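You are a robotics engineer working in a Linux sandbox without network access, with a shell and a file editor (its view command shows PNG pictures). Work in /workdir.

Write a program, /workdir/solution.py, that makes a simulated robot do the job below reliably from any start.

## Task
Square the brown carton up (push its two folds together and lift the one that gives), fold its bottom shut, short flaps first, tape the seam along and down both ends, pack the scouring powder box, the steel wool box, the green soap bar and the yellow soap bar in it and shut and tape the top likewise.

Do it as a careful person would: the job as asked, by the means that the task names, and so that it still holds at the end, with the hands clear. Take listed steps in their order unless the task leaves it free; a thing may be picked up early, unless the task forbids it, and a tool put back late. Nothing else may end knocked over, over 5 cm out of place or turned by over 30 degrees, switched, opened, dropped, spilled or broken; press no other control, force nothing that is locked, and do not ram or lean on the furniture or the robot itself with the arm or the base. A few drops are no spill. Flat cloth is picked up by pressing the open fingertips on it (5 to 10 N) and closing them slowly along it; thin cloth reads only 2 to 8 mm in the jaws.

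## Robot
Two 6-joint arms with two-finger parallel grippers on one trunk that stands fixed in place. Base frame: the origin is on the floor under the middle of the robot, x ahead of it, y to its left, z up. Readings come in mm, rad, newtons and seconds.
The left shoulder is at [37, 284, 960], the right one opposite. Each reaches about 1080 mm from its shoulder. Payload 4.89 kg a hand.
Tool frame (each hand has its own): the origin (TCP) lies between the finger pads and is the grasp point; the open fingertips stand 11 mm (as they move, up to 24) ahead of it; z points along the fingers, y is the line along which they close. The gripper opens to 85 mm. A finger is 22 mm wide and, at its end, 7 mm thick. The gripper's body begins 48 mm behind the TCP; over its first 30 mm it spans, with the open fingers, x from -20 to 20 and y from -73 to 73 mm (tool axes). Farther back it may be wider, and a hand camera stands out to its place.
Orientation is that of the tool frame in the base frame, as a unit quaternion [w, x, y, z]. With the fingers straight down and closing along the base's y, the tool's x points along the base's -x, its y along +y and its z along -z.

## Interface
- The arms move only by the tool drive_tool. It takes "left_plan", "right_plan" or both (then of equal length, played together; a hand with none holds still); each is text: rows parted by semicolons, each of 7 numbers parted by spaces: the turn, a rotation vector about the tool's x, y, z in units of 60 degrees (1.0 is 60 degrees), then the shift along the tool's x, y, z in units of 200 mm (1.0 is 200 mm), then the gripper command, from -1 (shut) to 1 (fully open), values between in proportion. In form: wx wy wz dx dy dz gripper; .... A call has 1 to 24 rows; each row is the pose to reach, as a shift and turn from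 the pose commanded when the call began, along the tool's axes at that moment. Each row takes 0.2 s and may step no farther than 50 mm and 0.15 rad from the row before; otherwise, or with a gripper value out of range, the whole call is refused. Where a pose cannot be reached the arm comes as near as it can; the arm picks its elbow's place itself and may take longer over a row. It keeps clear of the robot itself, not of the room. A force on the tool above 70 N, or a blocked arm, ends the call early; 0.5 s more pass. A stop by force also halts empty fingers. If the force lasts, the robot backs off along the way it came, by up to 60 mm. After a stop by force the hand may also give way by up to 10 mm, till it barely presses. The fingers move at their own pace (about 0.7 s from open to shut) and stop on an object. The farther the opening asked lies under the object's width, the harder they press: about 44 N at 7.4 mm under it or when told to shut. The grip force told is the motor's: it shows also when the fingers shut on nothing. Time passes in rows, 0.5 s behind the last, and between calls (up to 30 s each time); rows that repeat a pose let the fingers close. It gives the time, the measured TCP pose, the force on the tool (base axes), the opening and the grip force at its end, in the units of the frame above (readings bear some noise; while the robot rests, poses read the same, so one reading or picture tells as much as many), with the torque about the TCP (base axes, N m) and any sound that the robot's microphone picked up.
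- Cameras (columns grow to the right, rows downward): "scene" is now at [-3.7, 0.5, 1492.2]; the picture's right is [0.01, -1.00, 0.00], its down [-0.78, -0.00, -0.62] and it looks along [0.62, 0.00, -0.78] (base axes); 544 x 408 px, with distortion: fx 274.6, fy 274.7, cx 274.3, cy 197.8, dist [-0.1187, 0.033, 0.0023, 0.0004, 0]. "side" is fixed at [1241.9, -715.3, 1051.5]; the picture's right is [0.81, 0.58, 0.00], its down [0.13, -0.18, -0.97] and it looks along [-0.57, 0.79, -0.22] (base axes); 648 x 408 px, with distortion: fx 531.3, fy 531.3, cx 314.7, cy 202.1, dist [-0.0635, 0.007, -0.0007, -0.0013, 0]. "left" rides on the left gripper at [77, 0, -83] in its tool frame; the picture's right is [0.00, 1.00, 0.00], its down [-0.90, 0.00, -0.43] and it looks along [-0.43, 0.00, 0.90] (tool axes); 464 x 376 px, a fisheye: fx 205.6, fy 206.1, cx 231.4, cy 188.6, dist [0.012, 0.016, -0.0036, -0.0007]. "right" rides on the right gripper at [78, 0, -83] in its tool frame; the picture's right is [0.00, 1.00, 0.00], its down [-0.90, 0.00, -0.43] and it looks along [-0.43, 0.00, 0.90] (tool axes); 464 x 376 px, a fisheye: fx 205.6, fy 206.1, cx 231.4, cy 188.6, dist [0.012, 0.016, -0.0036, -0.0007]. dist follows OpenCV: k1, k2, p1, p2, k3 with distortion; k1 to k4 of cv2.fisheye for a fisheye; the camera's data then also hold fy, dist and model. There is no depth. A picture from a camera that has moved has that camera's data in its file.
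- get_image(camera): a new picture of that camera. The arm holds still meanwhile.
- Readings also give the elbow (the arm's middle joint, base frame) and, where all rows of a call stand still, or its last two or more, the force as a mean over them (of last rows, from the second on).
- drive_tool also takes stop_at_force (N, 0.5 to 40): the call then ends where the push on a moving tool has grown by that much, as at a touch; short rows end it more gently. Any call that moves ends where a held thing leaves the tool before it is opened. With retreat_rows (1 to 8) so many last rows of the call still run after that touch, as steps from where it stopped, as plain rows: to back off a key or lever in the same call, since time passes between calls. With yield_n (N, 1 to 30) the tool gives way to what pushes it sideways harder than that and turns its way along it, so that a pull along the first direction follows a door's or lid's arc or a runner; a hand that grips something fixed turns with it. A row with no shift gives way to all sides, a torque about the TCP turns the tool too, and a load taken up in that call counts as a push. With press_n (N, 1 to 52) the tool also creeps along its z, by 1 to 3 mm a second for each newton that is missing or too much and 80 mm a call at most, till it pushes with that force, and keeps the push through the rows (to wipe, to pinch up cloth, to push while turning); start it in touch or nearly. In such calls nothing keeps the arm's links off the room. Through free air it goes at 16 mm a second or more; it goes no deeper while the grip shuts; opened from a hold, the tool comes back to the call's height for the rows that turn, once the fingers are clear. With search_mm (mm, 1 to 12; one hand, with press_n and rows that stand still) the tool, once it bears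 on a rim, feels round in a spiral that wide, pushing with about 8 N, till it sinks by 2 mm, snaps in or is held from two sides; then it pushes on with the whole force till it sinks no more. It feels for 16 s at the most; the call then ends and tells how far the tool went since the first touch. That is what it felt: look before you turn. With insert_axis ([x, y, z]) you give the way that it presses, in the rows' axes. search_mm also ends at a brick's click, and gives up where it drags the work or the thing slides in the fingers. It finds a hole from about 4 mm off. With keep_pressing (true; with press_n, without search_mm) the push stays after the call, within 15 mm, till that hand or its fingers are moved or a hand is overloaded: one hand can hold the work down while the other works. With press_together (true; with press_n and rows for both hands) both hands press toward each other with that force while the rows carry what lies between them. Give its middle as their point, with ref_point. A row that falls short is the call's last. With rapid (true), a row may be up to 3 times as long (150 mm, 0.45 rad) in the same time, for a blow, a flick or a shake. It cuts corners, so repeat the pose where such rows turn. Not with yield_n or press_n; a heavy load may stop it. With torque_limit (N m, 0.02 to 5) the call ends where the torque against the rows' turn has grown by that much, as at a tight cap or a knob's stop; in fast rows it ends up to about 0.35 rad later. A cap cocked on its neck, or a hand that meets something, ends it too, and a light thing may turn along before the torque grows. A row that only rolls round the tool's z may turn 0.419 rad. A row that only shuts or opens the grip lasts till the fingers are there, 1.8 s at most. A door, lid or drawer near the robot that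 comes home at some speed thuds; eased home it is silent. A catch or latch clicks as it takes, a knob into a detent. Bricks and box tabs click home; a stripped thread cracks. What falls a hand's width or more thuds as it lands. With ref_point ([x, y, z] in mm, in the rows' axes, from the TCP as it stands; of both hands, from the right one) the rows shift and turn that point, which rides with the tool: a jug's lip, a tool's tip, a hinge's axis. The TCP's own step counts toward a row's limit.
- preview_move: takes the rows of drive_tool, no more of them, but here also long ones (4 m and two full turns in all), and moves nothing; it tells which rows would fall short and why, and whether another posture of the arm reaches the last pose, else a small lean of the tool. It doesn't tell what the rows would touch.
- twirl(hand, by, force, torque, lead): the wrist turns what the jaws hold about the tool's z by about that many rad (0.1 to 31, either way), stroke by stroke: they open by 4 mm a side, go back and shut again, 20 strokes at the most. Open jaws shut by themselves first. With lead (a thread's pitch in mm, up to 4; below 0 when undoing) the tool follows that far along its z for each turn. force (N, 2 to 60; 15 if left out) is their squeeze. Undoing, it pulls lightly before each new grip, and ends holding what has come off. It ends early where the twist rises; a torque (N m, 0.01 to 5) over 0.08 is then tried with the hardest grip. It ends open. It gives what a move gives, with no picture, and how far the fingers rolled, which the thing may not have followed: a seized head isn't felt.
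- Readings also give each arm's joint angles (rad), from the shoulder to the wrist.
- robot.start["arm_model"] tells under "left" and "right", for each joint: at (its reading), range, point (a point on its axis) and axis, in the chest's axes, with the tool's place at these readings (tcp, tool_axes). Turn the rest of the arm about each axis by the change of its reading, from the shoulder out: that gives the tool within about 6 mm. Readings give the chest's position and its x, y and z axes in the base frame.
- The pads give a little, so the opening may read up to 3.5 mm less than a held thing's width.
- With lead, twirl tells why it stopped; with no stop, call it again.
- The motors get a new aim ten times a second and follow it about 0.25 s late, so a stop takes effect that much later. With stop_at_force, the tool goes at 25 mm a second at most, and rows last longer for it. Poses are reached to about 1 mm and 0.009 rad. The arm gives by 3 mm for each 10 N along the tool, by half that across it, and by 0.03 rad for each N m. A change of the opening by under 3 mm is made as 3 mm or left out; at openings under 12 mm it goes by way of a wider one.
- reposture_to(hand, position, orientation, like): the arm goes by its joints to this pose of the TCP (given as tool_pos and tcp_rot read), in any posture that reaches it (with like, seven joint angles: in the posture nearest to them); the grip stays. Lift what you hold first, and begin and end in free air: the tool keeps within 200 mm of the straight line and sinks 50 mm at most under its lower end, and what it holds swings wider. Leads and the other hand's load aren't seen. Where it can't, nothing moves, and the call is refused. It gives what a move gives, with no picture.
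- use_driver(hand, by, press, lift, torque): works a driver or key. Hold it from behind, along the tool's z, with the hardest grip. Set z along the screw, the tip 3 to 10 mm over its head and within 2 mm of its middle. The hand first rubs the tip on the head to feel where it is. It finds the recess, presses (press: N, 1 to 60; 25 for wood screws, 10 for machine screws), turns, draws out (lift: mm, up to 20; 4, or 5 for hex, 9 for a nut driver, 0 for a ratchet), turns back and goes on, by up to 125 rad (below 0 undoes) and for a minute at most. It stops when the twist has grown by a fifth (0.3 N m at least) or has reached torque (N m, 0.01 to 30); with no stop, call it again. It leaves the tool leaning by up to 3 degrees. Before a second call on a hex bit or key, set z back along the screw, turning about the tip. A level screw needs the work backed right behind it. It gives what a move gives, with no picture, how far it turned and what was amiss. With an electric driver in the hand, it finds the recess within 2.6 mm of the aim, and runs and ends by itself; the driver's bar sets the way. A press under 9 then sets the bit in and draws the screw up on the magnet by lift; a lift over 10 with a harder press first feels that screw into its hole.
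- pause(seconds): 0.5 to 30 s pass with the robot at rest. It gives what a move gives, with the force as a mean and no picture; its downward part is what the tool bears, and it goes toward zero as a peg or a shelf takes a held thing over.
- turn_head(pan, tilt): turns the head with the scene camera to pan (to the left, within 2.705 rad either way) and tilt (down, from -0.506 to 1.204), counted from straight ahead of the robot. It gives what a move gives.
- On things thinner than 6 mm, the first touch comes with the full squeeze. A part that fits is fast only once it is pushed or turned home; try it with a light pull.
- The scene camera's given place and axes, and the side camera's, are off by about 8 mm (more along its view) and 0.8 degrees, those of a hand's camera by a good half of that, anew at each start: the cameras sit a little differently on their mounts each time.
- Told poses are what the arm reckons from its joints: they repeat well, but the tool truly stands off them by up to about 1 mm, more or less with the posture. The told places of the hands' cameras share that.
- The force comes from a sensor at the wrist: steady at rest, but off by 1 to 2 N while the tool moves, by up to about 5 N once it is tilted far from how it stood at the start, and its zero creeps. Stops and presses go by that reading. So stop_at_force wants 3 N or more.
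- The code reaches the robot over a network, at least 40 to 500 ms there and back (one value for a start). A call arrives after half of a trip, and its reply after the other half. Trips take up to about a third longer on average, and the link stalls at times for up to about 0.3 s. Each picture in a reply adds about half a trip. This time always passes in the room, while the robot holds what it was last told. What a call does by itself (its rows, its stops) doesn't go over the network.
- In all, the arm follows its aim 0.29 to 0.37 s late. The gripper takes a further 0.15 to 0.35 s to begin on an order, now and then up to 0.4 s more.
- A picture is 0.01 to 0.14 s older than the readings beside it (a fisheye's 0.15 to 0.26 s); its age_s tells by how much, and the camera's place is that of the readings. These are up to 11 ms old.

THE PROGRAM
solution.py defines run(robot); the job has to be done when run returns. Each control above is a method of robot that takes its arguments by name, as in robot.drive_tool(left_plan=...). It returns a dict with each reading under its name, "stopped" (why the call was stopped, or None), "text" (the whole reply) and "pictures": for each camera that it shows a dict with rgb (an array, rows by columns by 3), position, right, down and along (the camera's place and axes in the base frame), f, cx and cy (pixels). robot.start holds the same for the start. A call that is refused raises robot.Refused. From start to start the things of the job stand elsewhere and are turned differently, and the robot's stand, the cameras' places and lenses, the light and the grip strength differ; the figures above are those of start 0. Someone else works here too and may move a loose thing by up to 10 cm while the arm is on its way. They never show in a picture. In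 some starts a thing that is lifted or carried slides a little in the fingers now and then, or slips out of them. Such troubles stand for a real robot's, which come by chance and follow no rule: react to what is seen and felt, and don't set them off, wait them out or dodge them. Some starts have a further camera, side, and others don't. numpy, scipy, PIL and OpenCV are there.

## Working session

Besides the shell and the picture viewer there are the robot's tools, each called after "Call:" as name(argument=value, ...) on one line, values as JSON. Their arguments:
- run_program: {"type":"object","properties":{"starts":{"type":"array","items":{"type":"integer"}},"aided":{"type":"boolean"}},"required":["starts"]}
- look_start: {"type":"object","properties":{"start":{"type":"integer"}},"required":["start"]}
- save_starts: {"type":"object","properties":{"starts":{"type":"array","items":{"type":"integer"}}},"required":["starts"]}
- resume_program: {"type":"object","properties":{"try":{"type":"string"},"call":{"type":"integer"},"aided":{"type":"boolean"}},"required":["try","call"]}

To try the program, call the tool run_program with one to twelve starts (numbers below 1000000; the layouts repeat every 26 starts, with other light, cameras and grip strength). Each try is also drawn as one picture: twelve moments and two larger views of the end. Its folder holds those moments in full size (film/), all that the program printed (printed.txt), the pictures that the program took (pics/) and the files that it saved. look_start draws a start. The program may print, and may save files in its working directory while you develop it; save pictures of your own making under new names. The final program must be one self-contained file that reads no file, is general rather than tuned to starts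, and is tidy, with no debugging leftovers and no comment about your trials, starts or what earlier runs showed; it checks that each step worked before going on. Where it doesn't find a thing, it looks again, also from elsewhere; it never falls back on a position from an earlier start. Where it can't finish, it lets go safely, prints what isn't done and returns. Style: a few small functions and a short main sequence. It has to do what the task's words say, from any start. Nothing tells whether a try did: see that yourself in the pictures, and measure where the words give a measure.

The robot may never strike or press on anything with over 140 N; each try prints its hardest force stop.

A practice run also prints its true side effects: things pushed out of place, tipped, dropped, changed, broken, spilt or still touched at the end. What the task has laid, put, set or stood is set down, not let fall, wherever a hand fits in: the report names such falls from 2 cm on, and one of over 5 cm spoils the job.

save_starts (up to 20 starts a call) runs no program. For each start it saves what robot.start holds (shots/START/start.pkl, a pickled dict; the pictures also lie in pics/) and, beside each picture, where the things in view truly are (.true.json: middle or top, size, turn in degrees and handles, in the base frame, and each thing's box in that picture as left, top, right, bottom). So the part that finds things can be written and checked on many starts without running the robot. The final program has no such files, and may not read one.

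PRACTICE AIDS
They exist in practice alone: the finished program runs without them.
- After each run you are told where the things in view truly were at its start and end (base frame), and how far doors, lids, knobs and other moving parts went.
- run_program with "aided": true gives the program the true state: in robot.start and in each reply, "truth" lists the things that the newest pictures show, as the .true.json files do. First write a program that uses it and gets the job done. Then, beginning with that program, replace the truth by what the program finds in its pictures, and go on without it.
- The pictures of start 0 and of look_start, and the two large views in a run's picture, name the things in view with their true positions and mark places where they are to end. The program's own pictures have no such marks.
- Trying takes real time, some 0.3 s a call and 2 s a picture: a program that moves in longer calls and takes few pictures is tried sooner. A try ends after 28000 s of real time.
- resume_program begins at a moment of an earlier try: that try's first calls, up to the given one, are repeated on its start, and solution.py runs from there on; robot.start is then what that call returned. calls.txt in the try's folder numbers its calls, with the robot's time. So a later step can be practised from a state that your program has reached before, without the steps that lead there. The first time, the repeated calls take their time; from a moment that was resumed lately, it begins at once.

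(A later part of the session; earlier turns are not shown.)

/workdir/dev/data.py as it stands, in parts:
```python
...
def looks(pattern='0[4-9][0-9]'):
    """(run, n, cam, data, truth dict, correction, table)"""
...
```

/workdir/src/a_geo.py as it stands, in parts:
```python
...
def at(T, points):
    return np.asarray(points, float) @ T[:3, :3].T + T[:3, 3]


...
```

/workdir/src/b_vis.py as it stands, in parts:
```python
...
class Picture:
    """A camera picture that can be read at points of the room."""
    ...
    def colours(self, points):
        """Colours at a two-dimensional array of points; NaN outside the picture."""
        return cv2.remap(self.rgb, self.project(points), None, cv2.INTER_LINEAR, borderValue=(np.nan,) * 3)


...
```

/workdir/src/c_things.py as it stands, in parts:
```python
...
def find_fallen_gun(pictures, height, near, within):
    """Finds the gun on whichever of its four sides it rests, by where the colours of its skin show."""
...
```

```bash
cd /workdir && cat src/i_square.py src/j_seal.py src/k_pack.py
```

```text
# ---------------------------------------------------------------- sliding things, squaring and turning the carton


def take_stances(bot, frame, beat, up=0):
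    """Takes the hands of a beat through free air to their stances, or to places above them."""
    for side, (T, opening) in beat.items():
        bot.travel(side, shift(up * Z) @ frame @ T, opening)


def play(bot, frame, beats, **options):
    """Takes the hands through beats that are told in a frame."""
    return bot.move({side: [frame @ beat[side][0] for beat in beats] for side in beats[0]}, **options)


def play_freely(bot, frame, beats, force=6):
    """The same where the hands are to meet nothing that resists with a force."""
    play(bot, frame, beats, stop_at_force=force)
    if not all(close(bot.aim[side], frame @ T, 4, 10) for side, (T, _) in beats[-1].items()):
        raise Trouble('a hand met something where it should move freely')


def press_down(bot, side, within, depth):
    """Lowers a hand till it touches, and then by a depth more."""
    if not bot.move({side: shift(-within * Z) @ bot.aim[side]}, stop_at_force=4):
        raise Trouble(f'the {side} hand found nothing to press on')
    bot.move({side: shift(-depth * Z) @ bot.aim[side]})


def slide(bot, name, goal, touches, distance):
    """Slides a thing over the table to a goal under two fingertips, and finds it anew."""
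    way = [between(bot.frame(name), goal, share) for share in np.linspace(0, 1, 5)]
    side, (touch, opening) = best_touch(bot, name, way, touches)
    take_stances(bot, way[0], {side: (touch, opening)}, up=15)
    press_down(bot, side, 35, 5)
    depth = shift((bot.aim[side] - way[0] @ touch)[2, 3] * Z)
    bot.move({side: [depth @ frame @ touch for frame in way]}, pace=15)
    bot.rise(side, 20)
    bot.idle.add(side)
    locate(bot, [name], distance)


def lay_carton_ready(bot):
    locate(bot, ['flat carton'], 400)
    goal = squaring_place(bot)
    for _ in range(4):
        if close(bot.frame('flat carton'), goal, 10, 3):
            return
        slide(bot, 'flat carton', goal, FLAT_TOUCHES, 400)
    raise Trouble('the flat carton does not slide to its place')


def open_carton(bot):
    """Pushes the two folds together and lifts the one that gives."""
    lay_carton_ready(bot)
    frame, push = bot.frame('flat carton'), 25 + 5 * bot.failures
    start = {L: behind_fold(0, 9), R: against_fold(385, 11.5)}
    take_stances(bot, frame, start, up=22)
    play_freely(bot, frame, [start])
    play(bot, frame, [{L: behind_fold(0)}])
    if not play(bot, frame, [{R: against_fold(350, 11.5)}], stop_at_force=5):
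        raise Trouble('the fingers missed the folds')
    felt = frame @ shift(((inv(frame) @ bot.aim[R])[0, 3] - 381) * X)
    play(bot, felt, [{R: against_fold(370 - by, z)} for by, z in ((6, 12), (12, 23), (push, 23))], pace=3, hold=2)
    angles = (12, 16, 20, 25, 30, 40, 50, 60, 70, 78, 86)
    bot.move({L: [frame @ behind_fold(np.interp(angle, [40, 82], [0, 27]))[0] for angle in angles],
              R: [felt @ lifting_fold(angle)[0] for angle in angles]}, pace=20)
    play(bot, felt, [{R: lifting_fold(angle, ease)} for angle, ease in ((78, 8), (58, 25), (35, 35))], pace=30)
    bot.back_off(L, R)
    del bot.solids['flat carton']
    bot.note('carton', frame @ shift(180, 0, 79) @ LYING, [TUBE])


def measure_corner(bot):
    """The angle at fold A of the opened carton, and that fold's frame."""
    corner = locate_carton(bot, (6, 30, 85), 12)
    frame = shift((bot.table - bot.frame('carton')[2, 3]) * Z) @ bot.frame('carton') @ inv(LYING)
    frame = frame @ shift((-110 - 77 * cosd(corner)) * X)
    if corner < 15:
        del bot.solids['carton']
        bot.note('flat carton', frame)
        raise Trouble('the carton still lies flat')
    return corner, frame


def overbend_walls(bot, corner, frame):
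    """Pins a flap and leans the walls well past upright, since they spring back."""
    take_stances(bot, frame, {L: pinning_flap(-160, 25)})
    take_stances(bot, frame @ shift(25 * X), {R: pushing_wall(corner)})
    play(bot, frame, [{L: pinning_flap(y, 10)} for y in (-145, -110)], pace=15)
    press_down(bot, L, 20, 6)
    for start in (corner, 80, 80):
        play(bot, frame, [{R: pushing_wall(angle)} for angle in np.linspace(start, 137, 15)], hold=9)
        play(bot, frame, [{R: pushing_wall(angle)} for angle in (130, 120, 110, 103, *range(98, 73, -2))])
    bot.back_off(L, R)
    bot.note('carton', frame @ shift(110, 0, 79) @ LYING, [TUBE])


def square_carton(bot):
    if 'flat carton' in bot.solids:
        open_carton(bot)
    for _ in range(3):
        corner, frame = measure_corner(bot)
        if corner > 86 - bot.failures:
            return
        overbend_walls(bot, corner, frame)
    raise Trouble('the carton does not stay square')


def carry_carton(bot, goal):
    """Takes the carton between the fingertips of both hands and sets it down in another frame."""
    def hands(frames, out):
        return {side: [frame @ shift(out * wall) @ T for frame in frames] for side, (wall, T) in hugs.items()}

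    start, *extent = bot.solids['carton'][0]
    margin, hugs = best_hug(bot, start, goal, extent)
    if margin < -10:
        raise Trouble('the hands cannot take the carton between them')
    for side, (T,) in hands([start], 25).items():
        bot.travel(side, T, 40)
    free = bot.force(L) - bot.force(R)
    bot.move(hands([start], -2.5), pace=6, hold=2)
    if (bot.force(L) - bot.force(R) - free) @ start[:3, :3] @ hugs[L][0] < 5:
        raise Trouble('the carton is not between the hands')
    bot.move(hands(carry_way(start, goal, extent, bot.table, 10), -2.5), pace=20)
    bot.move(hands([goal], -2.5), pace=4, hold=1)
    bot.move(hands([goal], 25), pace=8)
    bot.note('carton', goal, [extent])


def stand_carton(bot, attitude, rim):
    """Brings the carton to where it can be shut and taped, turned as given, its rim at a height."""
    locate_carton(bot)
    extent = bot.solids['carton'][0][1:]
    goal = rested(working_place(bot, rim) @ attitude, extent, bot.table)
    for stop in carry_plan(bot, bot.frame('carton'), goal, extent):
        carry_carton(bot, stop)
        locate_carton(bot)
        if not close(bot.frame('carton'), stop, 20, 8):
            raise Trouble('the carton did not come to stand where it was set')


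# ---------------------------------------------------------------- folding and taping


def rim_frame(bot):
    """The frame of the carton's upper rim, with x pointing away from the robot."""
    frame = bot.frame('carton')
    return level(*frame[:3, 3] + 50.5 * Z, (yaw_of(frame) + 90) % 180 - 90)


def push_flap(bot, side, outward, start, opening):
    """Folds a long flap from outside and stays on it."""
    rim = rim_frame(bot)
    take_stances(bot, rim @ shift(25 * outward), {side: folding(outward, 0, 55, opening)})
    beats = [{side: folding(outward, angle, 55, opening)} for angle in np.linspace(start, 96, 10)]
    play(bot, rim, beats, pace=8, hold=2)


def fold_flaps(bot):
    """Folds the short flaps and holds them down while the first long flap is folded over them."""
    locate_carton(bot)
    rim = rim_frame(bot)
    take_stances(bot, rim, folding_short_flaps(-25), up=65)
    play_freely(bot, rim, [folding_short_flaps(-25)])
    play(bot, rim, [folding_short_flaps(angle) for angle in np.linspace(-10, 97, 16)], hold=2)
    if (bot.tool(L) - bot.aim[L])[2, 3] > 14:
        raise Trouble('the short flap does not fold down')
    step_over = [hooking_flap(angle, reach) for angle, reach in ((70, 40), (45, 40), (45, 63), (62, 65), (78, 67))]
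    play(bot, rim, [{R: stance} for stance in (*step_over, spanning_flaps(-7))], pace=8)
    bot.back_off(L)
    take_stances(bot, rim @ shift(-45, 0, 20), {L: pinching_flap(0)})
    play_freely(bot, rim, [{L: pinching_flap(0), R: spanning_flaps(-7)}])
    if not 1 < bot.grip(L, 0) < 8:
        raise Trouble('the long flap is not between the fingers')
    play_freely(bot, rim, [{L: pinching_flap(angle)} for angle in range(5, 56, 5)], force=18)
    bot.grip(L, 40)
    bot.move({L: rim @ shift(-50, 0, 10) @ pinching_flap(40)[0]})
    push_flap(bot, L, Y, 10, 60)
    bot.holding_down.add(L)
    bot.rise(R, 100)


def hold_flaps(bot, stance, depth):
    """The left hand presses the long flaps down in a stance; where it stands otherwise, it steps over."""
    rim, (above, opening) = rim_frame(bot), stance(55)
    if not close(bot.aim[L], rim @ stance(0)[0], 25, 10):
        bot.rise(L, 30)
        bot.move({L: rim @ shift(8 * Y) @ above}, {L: opening})
    play(bot, rim, [{L: stance(-depth)}], pace=12, hold=1)
    bot.holding_down.add(L)


def shut_flaps(bot, extent):
    """Folds the second long flap; the left hand then holds both long flaps down."""
    rim = rim_frame(bot)
    play(bot, rim, [{L: folding(Y, 100, 55, 60)}])
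    push_flap(bot, R, -Y, 0, 40)
    hold_flaps(bot, straddling_seam, 4)
    bot.back_off(R)
    bot.note('carton', bot.frame('carton'), [extent])


def roll(bot, poses, way, force, give):
    """Rolls the gun through poses, pressed along a way with a force; it gives by so many mm a newton."""
    bot.move({R: shift(-8 * way) @ poses[0]}, pace=15, hold=3)
    free, width, depth, bot.sounds = bot.force(R), bot.width(R), -3, ''
    for T in poses:
        for _ in range(8):
            bot.move({R: shift(depth * way) @ T}, pace=12, hold=2)
            bearable = np.interp(bot.width(R) - width, [0.6, 1.2, 3], [1, 0.7, 0.5])  # less as the jaws get pried
            lack = bearable * force + 0.3 * bot.failures - (free - bot.force(R)) @ way
            depth += give * lack
            if lack < 0.15 * force:
                break
        if lack > 0.4 * force:
            raise Trouble('the roller does not bear on the carton')
    if not bot.failures and bot.sounds.count('rip') < 0.5 * len(poses):
        raise Trouble('no tape comes off the roll')
    return depth


def check_tape(bot):
    """Looks whether tape, whose colour or gloss differs from the card's beside it, covers the seam."""
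    lanes = at(rim_frame(bot), [[(x, y, 2) for x in range(-95, 96, 10)] for y in (-12, 12, -38, 38)])
    for pictures, share in views(bot, [L], lanes.mean((0, 1)), 300):
        seam, beside = np.stack([picture.colours(lanes) + 0.01 for picture in pictures], 1).reshape(2, 2, -1, 20, 3)
        covered = abs(np.log(seam.sum(0) / beside.sum(0))) > 0.08
        if covered.any((0, 2)).mean() > 0.85 * share:
            return
    raise Trouble('the tape does not cover the seam')


def tape_seam(bot):
    """Lays one strip up the far end, along the seam and down the near end, and cuts it there."""
    def gun(*places):
        return [rim @ rolling(*place)[0] @ inv(GRASP) @ grasp for place in places]

    locate_carton(bot)
    rim, grasp = rim_frame(bot), GRASP
    take_gun(bot)
    hold_flaps(bot, straddling_seam, 7)
    bot.travel(R, *gun((150, -43, 93)))
    grasp = gun_in_hand(bot)
    depth = roll(bot, gun(*[(132, z, 93) for z in (-43, -31, -19, -7)]), -rim[:3, 0], 5.5, 1)
    rim = rim @ shift(np.clip(18 - depth, -8, 8) * X)
    bot.move({R: gun((126, 3, 93), (127, 15, 93), (118, 21, 93))}, pace=8)
    roll(bot, gun(*[(x, 14, 90) for x in (104, 82, 60)]), -Z, 8, 0.4)
    hold_flaps(bot, beside_seam, 6)
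    roll(bot, gun(*[(x, 14, np.interp(x, [-104, 60], [50, 90])) for x in np.linspace(60, -104, 6)]), -Z, 8, 0.4)
    bot.move({R: gun((-112, 15, 50), (-125, 15, 40), (-132, 3, 30))}, pace=20)
    depth = roll(bot, gun(*[(-128, z, 25) for z in (-7, -19, -31, -42)]), rim[:3, 0], 5.5, 0.8)
    for pitch in (40, 48, 52, 56, 60):
        if not bot.sounds.endswith('snap'):
            bot.move({R: gun((depth - 129, -39, pitch))}, pace=6)
    bot.move({R: gun((-170, -30, 54))}, pace=15)
    bot.holding_down.clear()
    bot.back_off(L)
    check_tape(bot)


# ---------------------------------------------------------------- packing

# The goods go in two stacks on the carton's middle line: distance along it, and height over the table.
SLOTS = dict(zip(GOODS, ((47, 8), (-56, 8), (49, 46), (-53, 44))))
WALLS = ([((x, -95, -103), (x + 30, 95, 76)) for x in (-140, 110)]
         + [((-114, y, -103), (114, y + 4, 76)) for y in (-99, 95)])


def slot_of(bot, name):
    along, height = SLOTS[name]
    return rim_frame(bot) @ shift(along, 0, height - 103)


def best_grasp(bot, name, sides):
    """The hand and the grasp for a good, and whether it goes into its slot turned round."""
    options = list(itertools.product(range(-18, 19, 6), range(-35, 36, 5), (0, 180), (0, 180), (-6, 0, 6)))
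    grasps = np.array([turn(Z, flip) @ shift(along, 0, 10) @ pressing((0, 0, 0), X, lean, 55)[0]
                       for along, lean, flip, _, _ in options])
    turns = np.array([turn(Z, sum(option[3:])) for option in options])
    stations = ([(shift(up * Z) @ bot.frame(name), 'walls') for up in (0, 70)]
                + [(shift(up * Z) @ slot_of(bot, name) @ turns, 'carton') for up in (0, 100, 200)])
    bot.note('walls', rim_frame(bot), WALLS)
    margins = [least([ease(bot, side, frame @ grasps, 65, [name, left_out]) for frame, left_out in stations])
               for side in sides]
    del bot.solids['walls']
    merits = np.minimum(margins, 12) + np.divide(margins, 4) - abs(np.array(options)) @ (0.15, 0.05, 0, 0, 0.5)
    merits[bot.failures % len(sides)] += 4 * bot.failures  # further tries favour each hand in turn
    hand, best = divmod(merits.argmax(), len(options))
    return sides[hand], grasps[best], turns[best]


def take_good(bot, name):
    """Picks a good up; gives the hand, and the pose of its tool in the frame of the good's slot."""
    length, width, height = GOODS[name][1]
    locate(bot, [name], 300)
    side, grasp, _ = best_grasp(bot, name, (L, R))
    take_stances(bot, bot.frame(name), {side: (grasp, width + 20)}, up=70)
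    confirm(bot, name, side)
    side, grasp, turned = best_grasp(bot, name, [side])
    take_stances(bot, bot.frame(name), {side: (grasp, width + 20)}, up=45)
    spheres = np.c_[at(inv(grasp), [(x * (length / 2 - 22), 0, height / 2) for x in (-1, 1)]), [35, 35]]
    take(bot, side, name, grasp, width, 2.5, spheres)
    return side, turned @ grasp


def lower_good(bot, side, name, grasp):
    """Lowers a good into its slot, a little farther along where it meets an edge; gives where it came to rest."""
    slot = slot_of(bot, name)
    for outward in (0, 7, -7, 14):
        place = slot @ shift(np.sign(SLOTS[name][0]) * outward * X)
        bot.move({side: shift(((bot.aim[side] - place @ grasp)[2, 3] + 5) * Z) @ place @ grasp})
        bot.move({side: shift(-15 * Z) @ place @ grasp}, stop_at_force=4)
        if close(bot.aim[side], place @ grasp, 12, 10):
            return place
        bot.rise(side, 8)
    raise Trouble(f'the {name} does not go down into the carton')


def pack(bot, name):
    locate_carton(bot)
    carton, over = bot.frame('carton'), shift((205 - SLOTS[name][1]) * Z)
    side, grasp = take_good(bot, name)
    bot.travel(side, over @ slot_of(bot, name) @ grasp)
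    locate_carton(bot)
    if close(bot.frame('carton'), carton, 20, 6):  # it has not been moved, and was better seen with empty hands
        bot.note('carton', carton, [OPEN_BOX])
    bot.park(OTHER[side])
    slot = lower_good(bot, side, name, grasp)
    del bot.loads[side]
    bot.note(name, slot)
    bot.grip(side, bot.width(side) + 10)
    bot.move({side: over @ slot @ grasp}, pace=25)
    bot.idle.add(side)
    if find_good(name, [bot.look(side)], slot[2, 3] - TRAY_FLOOR, slot[:3, 3], 30)[0] < 0.25:
        raise Trouble(f'the {name} does not lie in the carton')
```

```bash
cd /workdir && cat mk.py dev/main.py dev/sim.py tmp/t6.py; cat dev/data.py; ls; ls runs 2>/dev/null | tail -15
```

```text
#!/usr/bin/env python3
# usage: mk.py [-v] [last] [run first]
import sys,glob,base64,pickle,py_compile
a=[x for x in sys.argv[1:] if x!='-v']; last=int(a[0]) if a else 99; st=''; first=0
if len(a)>1:
    d=sorted(glob.glob(f'/workdir/runs/{a[1]}*'))[0]; first=int(a[2]); b=open(f'{d}/state_{first}.pkl','rb').read(); st=base64.b64encode(b).decode(); print('resume',d.split('/')[-1],'call',pickle.loads(b)['calls'])
s=''.join(open(f).read() for f in sorted(glob.glob('/workdir/src/*.py'))+['/workdir/dev/dbg.py','/workdir/dev/main.py'])
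open('/workdir/solution.py','w').write(s+f'FIRST,LAST,STATE={first},{last},{st!r}\nVERBOSE[0]={"-v" in sys.argv}\n'); py_compile.compile('/workdir/solution.py',doraise=True)
import base64, traceback
class NP(pickle.Pickler): pass
def xy(F): return '(%.0f %.0f %.1f)' % (F[0, 3], F[1, 3], yaw_of(F))
def true_carton():
    g = lambda n: TRUTH.get('brown carton' + n)
    f, b, l, r = (g(n) for n in ('', ' back wall', ' left wall', ' right wall'))
    cs = [np.add(p['centre'], q['centre']) / 2 for p, q in ((f, b), (l, r)) if p and q]
    return np.mean(cs, 0) if cs else None, (l or r or {}).get('now')
def angles():
    return ' '.join('%s=%.0f' % (''.join(w[:2] for w in n.split()[2:4]), t['now']) for n, t in sorted(TRUTH.items()) if 'now' in t and abs(t['now']) > 2 and 'flap' in n)
def log(*a, loud=False):
    msg = ' '.join(map(str, a)); SPY[0].log.write(msg + '\n'); SPY[0].log.flush()
    if loud or VERBOSE[0]: _print(msg)
SPY = [None]
def wrap_finder(name, f):
    def g(*a):
        sc, F = f(*a); e = ''
        t = TRUTH.get({'tray': 'blue tray', 'gun': 'red tape gun', 'flat carton': 'brown carton'}.get(name, name))
        if t:
            D = inv(level(*t['centre'], t['yaw']) @ shift(-110 * (name == 'flat carton'), 0, 0)) @ F
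            e = 'e(%.0f %.0f %.1f)' % (D[0, 3], D[1, 3], (yaw_of(D) + 45) % 90 - 45)
        log('   find', name, '%.2f' % sc, xy(F), e); return sc, F
    return g
for _n in FINDERS: FINDERS[_n] = (wrap_finder(_n, FINDERS[_n][0]),) + FINDERS[_n][1:]
_fc = find_carton
def find_carton(*a):
    r = _fc(*a); c, an = true_carton()
    if r[0] < BEST.get(SPY[0].n, -1) + 0.005: return r
    BEST[SPY[0].n] = r[0]
    pickle.dump(([(p.data, p.eye) for p in a[0]], a[1:], r, dict(TRUTH)), open('carton_%03d.pkl' % SPY[0].n, 'wb'))
    log('   carton %.2f' % r[0], r[1][:3, 3].round(), 'corner %.1f' % r[2], an, 'e', None if c is None else (r[1][:3, 3] - c).round(), angles()); return r
BEST = {}
def frozen(bot): return {**{a: b for a, b in bot.__dict__.items() if a not in ('robot', 'reply')}, 'loads': {a: tuple(b) for a, b in bot.loads.items()}}
def run(robot):
    bot = Bot(Spy(robot)); SPY[0] = bot.robot
    if STATE: bot.__dict__.update(pickle.loads(base64.b64decode(STATE))); bot.robot.n = bot.calls; bot.loads = {a: Load(*b) for a, b in bot.loads.items()}
    for k, (name, step, *arguments) in enumerate(STEPS):
        if k < FIRST: continue
        bot.calls = bot.robot.n
        pickle.dump(frozen(bot), open('state_%d.pkl' % k, 'wb'))
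        log('STEP', k, name, 'call', bot.calls, 't=%.0f' % bot.reply['time'])
        if k > LAST: return
        try: PERFORM(bot, step, *arguments)
        except Trouble as t:
            log('FAILED step', k, name, 'call', bot.robot.n, t, traceback.format_exc().splitlines()[-5].strip()[:100], loud=True); return
    log('ALL DONE t=%.0f' % bot.reply['time'], loud=True)
    bot.calls = bot.robot.n
    pickle.dump(frozen(bot), open('state_%d.pkl' % len(STEPS), 'wb'))
PERFORM = globals().get('perform') or (lambda bot, step, *a: step(bot, *a))

import sys
def _wrap(name, tell):
    f = globals()[name]
    def g(*a, **k):
        r = f(*a, **k); log('  ', name, tell(r, *a)); return r
    globals()[name] = g
_wrap('roll', lambda r, bot, *a: '%s depth %.1f' % (bot.sounds, r))
_wrap('gun_in_hand', lambda r, *a: np.round(gap(r, GRASP), 1))
_wrap('best_grasp', lambda r, *a: '%s x%.0f lean%.0f' % (r[0], r[1][0, 3], np.degrees(np.arcsin(r[1][0, 2]))))
_wrap('find_good', lambda r, *a: '%.2f' % r[0])
_wrap('check_tape', lambda r, bot: bot.sounds)
_wrap('lower_good', lambda r, bot, side, name, grasp: '%.1f' % (bot.aim[side] - r @ grasp)[2, 3])
_withdraw = withdraw
def withdraw(bot):
    log('   RETRY', bot.robot.n, sys.exc_info()[1], loud=True); _withdraw(bot)
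_wrap('find_fallen_gun', lambda r, *a: '%.2f %s %s %s' % (r[0], at(r[1], (0, 0, 29)).round(), Rotation.from_matrix(r[1][:3, :3]).as_euler('ZYX', degrees=True).round(), [TRUTH.get('red tape gun', {}).get(k) for k in ('centre', 'yaw', 'tilt')]))
_wrap('laying_place', lambda r, bot, poses: '%s %s' % (xy(r), np.ravel(gun_margins(bot, R, poses, r[None])).round()))
exec(open('/workdir/dev/data.py').read())
np.set_printoptions(precision=0,suppress=True)
def dry(bot):
    def move(paths,openings=(),**k):
        bot.opening.update(openings)
        for s,p in paths.items():
            for T in np.reshape(p,(-1,4,4)): bot.aim[s]=T
            if k: print('     mv',[ '%.0f'%joints_for(s,T)[1] for T in np.reshape(p,(-1,4,4))],T[:3,3],why(bot,s,T,50,['gun'],lim=15))
    bot.move=move; bot.grip=lambda s,o:bot.w
    return bot
def fallen(bot,c,yaw,pitch,roll):
    T=turn(Z,yaw)@grounded(turn(Y,pitch)@turn(X,roll)); p=at(T,(0,0,29)); return bot.note('gun',shift(c[0]-p[0],c[1]-p[1],bot.table)@T)
_lp=laying_place
def laying_place(bot,poses):
    r=_lp(bot,poses); print('   lay',xy(r),np.ravel(gun_margins(bot, R, poses, r[None]))); return r
exec(open('/workdir/dev/sim.py').read())
for run,k,c,e in (('064_start71',8,(978,-361),(107,-21.5,-90)),('064_start68',18,(1029,-343),(120,-1,180)),('064_start73',8,(1090,-210),(155,-21.5,-90))):
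    bot=dry(state(run,k)); fallen(bot,c,*e); bot.aim[R]=PARKED[R]; bot.w=22 if e[2]==180 else 51; print(run)
    try: (turn_gun_over if e[2]==180 else tip_gun)(bot)
    except Trouble as t: print('  TROUBLE',t)
exec(open('/workdir/dev/world.py').read())
def log(*a,**k): print(*a)
def looks(pattern='0[4-9][0-9]'):
    """(run, n, cam, data, truth dict, correction, table)"""
    for d in sorted(glob.glob(f'/workdir/runs/{pattern}*')):
        ss=sorted(glob.glob(d+'/state_*.pkl'),key=lambda f:int(f.split('_')[-1][:-4]))
        if not ss: continue
        try: st=pickle.load(open(ss[-1],'rb'))
        except Exception: continue
        for f in sorted(glob.glob(d+'/look_*.pkl')):
            n,cam=f[:-4].split('_')[-2:]
            if cam=='side': continue
            r=pickle.load(open(f,'rb'))
            yield d.split('/')[-1],int(n),cam,r['pictures'][cam],{t['name']:t for t in r.get('truth') or []},st['corrections'][cam],st['table']
__pycache__
dev
mk.py
mk.sh
pics
runs
shots
solution.py
src
start0
tmp
062_start44
062_start45
063_start23
064_start53
064_start58
064_start61
064_start62
064_start63
064_start68
064_start70
064_start71
064_start72
064_start73
064_start75
064_start77
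```

```bash
cd /workdir && cat dev/vf.py dev/lk.py dev/dbg.py; ls runs/064_start68 | tr '\n' ' '; tail -30 runs/064_start68/calls.txt | cut -c1-200
```

```text
exec(open('/workdir/dev/data.py').read())
import sys,time
np.set_printoptions(precision=1,suppress=True)
rows=[]
for a in sys.argv[1:]:
    r,ks=a.split(':'); ks=list(map(int,ks.split(','))); ps=[]; t=None
    for run,n,cam,data,T,cor,tb in looks(r):
        if n in ks: ps.append(Picture(data,cor)); t=T.get('red tape gun') or t
    p=ps[0]; s=at(turn(p.axes[0],13),p.axes[2]); near=p.eye+s*(tb+30-p.eye[2])/s[2]
    t0=time.time(); sc,G=find_fallen_gun(ps,tb,near,500)
    print(a,'%.2f %.0fs'%(sc,time.time()-t0),near,at(G,(0,0,29)),Rotation.from_matrix(G[:3,:3]).as_euler('ZYX',degrees=True),at(G,(-90,-19,29)),t and (t['centre'],t['handles']))
    ims=[]
    for p in ps:
        im=(p.rgb*255).astype(np.uint8).copy()
        for l,f,_ in GUN_SKIN: cv2.polylines(im,[np.int32(p.project(at(G,f)))],True,(0,255,0) if l is steel else (0,0,255),1)
        ims.append(im[:260])
    rows.append(np.hstack(ims))
cv2.imwrite('/workdir/tmp/a.png',np.vstack(rows)[...,::-1])
# lk.py run scale n n n ... : shows looks by call number
import sys; sys.path.insert(0,'/workdir/dev')
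from util import *
d=sorted(glob.glob(f'/workdir/runs/{sys.argv[1]}*'))[0]; ims=[]
for n in sys.argv[3:]:
    f=glob.glob(f'{d}/look_{int(n):03d}_*.pkl')[0]; r=pickle.load(open(f,'rb')); im=list(r['pictures'].values())[0]['rgb']
    im=cv2.resize(im,None,fx=float(sys.argv[2]),fy=float(sys.argv[2]),interpolation=cv2.INTER_AREA); cv2.putText(im,f.split('/')[-1][5:-4],(3,12),0,0.4,(0,255,255),1); ims.append(im)
sheet(ims,4,'/workdir/tmp/a.png')
# ---- development aids (not part of the final program)
import pickle, time
np.set_printoptions(precision=1, suppress=True, linewidth=200)
TRUTH = {}
VERBOSE = [True]
class Spy:
    def __init__(self, robot):
        self.r = robot; self.start = robot.start; self.Refused = robot.Refused; self.n = 0; self.log = open('log.txt', 'w'); self.note(robot.start)
    def note(self, r):
        if 'pictures' not in r or not r['pictures']: TRUTH.clear()
        for t in r.get('truth') or []: TRUTH[t['name']] = t
    def __getattr__(self, name):
        def call(**k):
            r = getattr(self.r, name)(**k); self.n += 1; self.note(r)
            if name == 'get_image':
                pickle.dump({a: b for a, b in r.items()}, open('look_%03d_%s.pkl' % (self.n, k['camera']), 'wb'))
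                self.log.write('#%d look %s\n' % (self.n, k['camera']))
            if name == 'drive_tool':
                msg = '#%d t=%.0f' % (self.n, r['time'])
                for s in ('left', 'right'):
                    if s + '_plan' in k or np.linalg.norm(r[s + '_wrist_force']) > 5:
                        msg += ' | %s%s %s F%s w%.1f%s' % (s[0], k.get(s + '_plan', '').count(';') + 1 if s + '_plan' in k else '-', np.round(r[s + '_tool_pos']).astype(int), np.array(r[s + '_wrist_force']), r[s + '_gripper_width'], 'g%.0f' % r[s + '_gripper_force'] if r[s + '_gripper_force'] > 3 else '')
                st = r['stopped'] or ''
                msg += ' ' + ('touch' if 'was asked' in st else st[:90]) + ' ' + r.get('heard', '') + ''.join(' %s: %s' % (a[:25], str(b)[:150]) for a, b in r.items() if 'out of reach' in a)
                self.log.write(msg + '\n')
                if VERBOSE[0]: _print(msg)
            self.log.flush()
            return r
        return call
_print = print
def state(bot, cams=('side',), show=('brown carton',)):
    TRUTH.clear()
    for c in cams: bot.robot.get_image(camera=c)
    out = []
    for n, t in sorted(TRUTH.items()):
        if 'now' in t and abs(t['now']) > 0.5: out.append('%s=%.0f' % (''.join(w[:2] for w in n.split()[2:4]), t['now']))
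        elif n in show: out.append('%s %s y%s t%s' % (n[-10:], t['centre'], t['yaw'], t['tilt']))
    print('   STATE', ' '.join(out))
def floor(bot, z):
    bot.table = z; bot.solids['table'] = [(shift(0, 0, z), (200, -2000, -500), (2000, 2000, 0))]
def heading(az, tilt): return np.array([sind(tilt) * cosd(az), sind(tilt) * sind(az), -cosd(tilt)])

calls.txt carton_047.pkl carton_063.pkl carton_067.pkl carton_077.pkl carton_087.pkl carton_095.pkl carton_121.pkl carton_194.pkl carton_204.pkl carton_214.pkl carton_224.pkl carton_228.pkl carton_241.pkl carton_251.pkl carton_264.pkl carton_274.pkl carton_287.pkl carton_297.pkl carton_310.pkl carton_323.pkl carton_349.pkl carton_366.pkl carton_375.pkl carton_384.pkl film film.png log.txt look_004_left.pkl look_005_right.pkl look_006_scene.pkl look_007_left.pkl look_008_right.pkl look_014_left.pkl look_016_right.pkl look_023_right.pkl look_030_right.pkl look_032_right.pkl look_034_right.pkl look_045_left.pkl look_047_right.pkl look_061_left.pkl look_063_right.pkl look_065_left.pkl look_067_right.pkl look_075_left.pkl look_077_right.pkl look_085_left.pkl look_087_right.pkl look_090_right.pkl look_092_left.pkl look_095_right.pkl look_119_left.pkl look_121_right.pkl look_123_right.pkl look_125_right.pkl look_133_right.pkl look_183_left.pkl look_191_left.pkl look_194_right.pkl look_202_left.pkl look_204_right.pkl look_212_left.pkl look_214_right.pkl look_222_left.pkl look_224_right.pkl look_226_left.pkl look_228_right.pkl look_230_left.pkl look_233_right.pkl look_240_left.pkl look_241_right.pkl look_247_right.pkl look_249_left.pkl look_251_right.pkl look_253_left.pkl look_256_right.pkl look_263_left.pkl look_264_right.pkl look_270_right.pkl look_272_left.pkl look_274_right.pkl look_276_left.pkl look_279_right.pkl look_286_left.pkl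 look_287_right.pkl look_293_right.pkl look_295_left.pkl look_297_right.pkl look_299_left.pkl look_302_right.pkl look_309_left.pkl look_310_right.pkl look_316_right.pkl look_318_right.pkl look_320_left.pkl look_323_right.pkl look_347_left.pkl look_349_right.pkl look_351_right.pkl look_353_right.pkl look_364_left.pkl look_366_right.pkl look_368_right.pkl look_370_right.pkl look_372_right.pkl look_373_left.pkl look_375_right.pkl look_377_right.pkl look_379_right.pkl look_381_right.pkl look_382_left.pkl look_384_right.pkl look_386_right.pkl look_388_right.pkl look_390_right.pkl pics printed.txt solution.py state_0.pkl state_1.pkl state_10.pkl state_11.pkl state_12.pkl state_13.pkl state_14.pkl state_15.pkl state_16.pkl state_17.pkl state_18.pkl state_2.pkl state_3.pkl state_4.pkl state_5.pkl state_6.pkl state_7.pkl state_8.pkl state_9.pkl 361 980.4 s drive_tool
362 982.1 s drive_tool
363 983.0 s drive_tool
364 983.0 s get_image
365 985.4 s drive_tool
366 985.5 s get_image
367 988.6 s drive_tool
368 988.7 s get_image
369 990.8 s drive_tool
370 990.9 s get_image
371 994.5 s drive_tool
372 994.6 s get_image
373 995.8 s get_image
374 1001.8 s drive_tool
375 1001.9 s get_image
376 1008.9 s drive_tool
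377 1009.0 s get_image
378 1011.2 s drive_tool
379 1011.2 s get_image
380 1014.1 s drive_tool
381 1014.2 s get_image
382 1015.6 s get_image
383 1021.1 s drive_tool
384 1021.2 s get_image
385 1027.5 s drive_tool
386 1027.5 s get_image
387 1029.8 s drive_tool
388 1029.9 s get_image
389 1033.5 s drive_tool
390 1033.6 s get_image
```

```bash
cd /workdir && cat > tmp/t7.py <<'E'
exec(open('/workdir/dev/data.py').read())
ps=[]
for run,n,cam,data,T,cor,tb in looks('064_start68'):
    if n in (368,370,372): ps.append(Picture(data,cor))
sc,G=find_fallen_gun(ps,tb,np.array([1029,-343,0]),200); print(sc,G)
# rectified view of the plate plane
xs,ys=np.meshgrid(np.arange(-170,170,.4),np.arange(-90,90,.4)); P=np.stack([xs,ys,0*xs],-1)
ims=[]
for p in ps[:2]:
    im=(np.nan_to_num(p.colours(at(G,P)))*255).astype(np.uint8).copy()
    for x in range(-160,170,20): cv2.line(im,(int((x+170)/.4),0),(int((x+170)/.4),10),(255,255,0)); cv2.putText(im,str(x),(int((x+170)/.4)-10,22),0,.35,(255,255,0))
    for y in range(-80,90,20): cv2.putText(im,'-'+str(y),(0,int((y+90)/.4)+3),0,.35,(255,255,0))
    ims.append(im)
cv2.imwrite('tmp/a.png',np.vstack(ims)[...,::-1])
E
python3 tmp/t7.py; grep -n "#35[0-9]\|#36[0-3]" runs/064_start68/log.txt | cut -c1-220
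```

```text
1.5355125597761707 [[  -0.5     0.87   -0.01 1026.72]
 [   0.87    0.5     0.02 -341.82]
 [   0.02    0.     -1.    796.59]
 [   0.      0.      0.      1.  ]]
449:#350 t=954 | l- [ 686 -100  864] F[0.2 1.  9.6] w77.7g3 | r9 [1000 -297  952] F[-0.7 -0.1 -1.1] w85.1  
450:#351 look right
452:#352 t=960 | l- [ 686 -100  864] F[-0.1  0.4 10. ] w77.7g4 | r20 [1035 -370  820] F[ 0.7 -0.5 -1.5] w50.3  
453:#353 look right
455:#354 t=961 | l- [ 686 -100  864] F[-0.1  1.   9.9] w77.7g4 | r1 [1030 -372  815] F[ 0.3  0.3 -1. ] w50.3  
456:#355 t=964 | l- [ 686 -100  864] F[0.2 0.5 9.7] w77.7g4 | r2 [1029 -372  770] F[ 0.2 -0.4 -0.9] w50.3  
457:#356 t=966 | l- [ 686 -100  864] F[0.2 0.6 9.7] w77.7g3 | r3 [1029 -372  770] F[ 2.1 -0.8  1.3] w21.8g20  
458:#357 t=967 | l- [ 686 -100  864] F[-0.5  0.8 10.2] w77.7g4 | r6 [1029 -373  819] F[ 0.5 -0.2 -5.7] w21.8g21  
459:#358 t=969 | l2 [ 686 -100  862] F[-5.4  3.6 12.4] w79.2g7 | r- [1029 -373  819] F[ 0.1 -0.2 -5.1] w21.8g21  
460:#359 t=976 | l- [ 685 -101  866] F[-2.9  1.8  7.6] w77.3g3 | r24 [ 989 -293  981] F[ 0.5 -1.1 -2.4] w0.0g17 stopped in row 21 (right hand): the held thing left the tool; the commanded pose is now th 
461:#360 t=978 | l1 [ 686 -101  861] F[-5.7  3.9 17.2] w80.7g11  
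463:#361 t=980 | l- [ 686 -101  861] F[-5.7  3.7 17.1] w80.7g10 | r3 [ 988 -293  982] F[ 0.2 -0.6 -2.1] w40.0  
464:#362 t=982 | l- [ 686 -101  861] F[-5.9  3.7 17.1] w80.7g10 | r1 [ 976 -308  995] F[ 0.3 -0.2 -2. ] w40.0  
465:#363 t=983 | l- [ 686 -101  861] F[-5.7  3.7 17.2] w80.7g10 | r1 [ 976 -308  995] F[ 0.1 -0.4 -2.2] w40.0  
```

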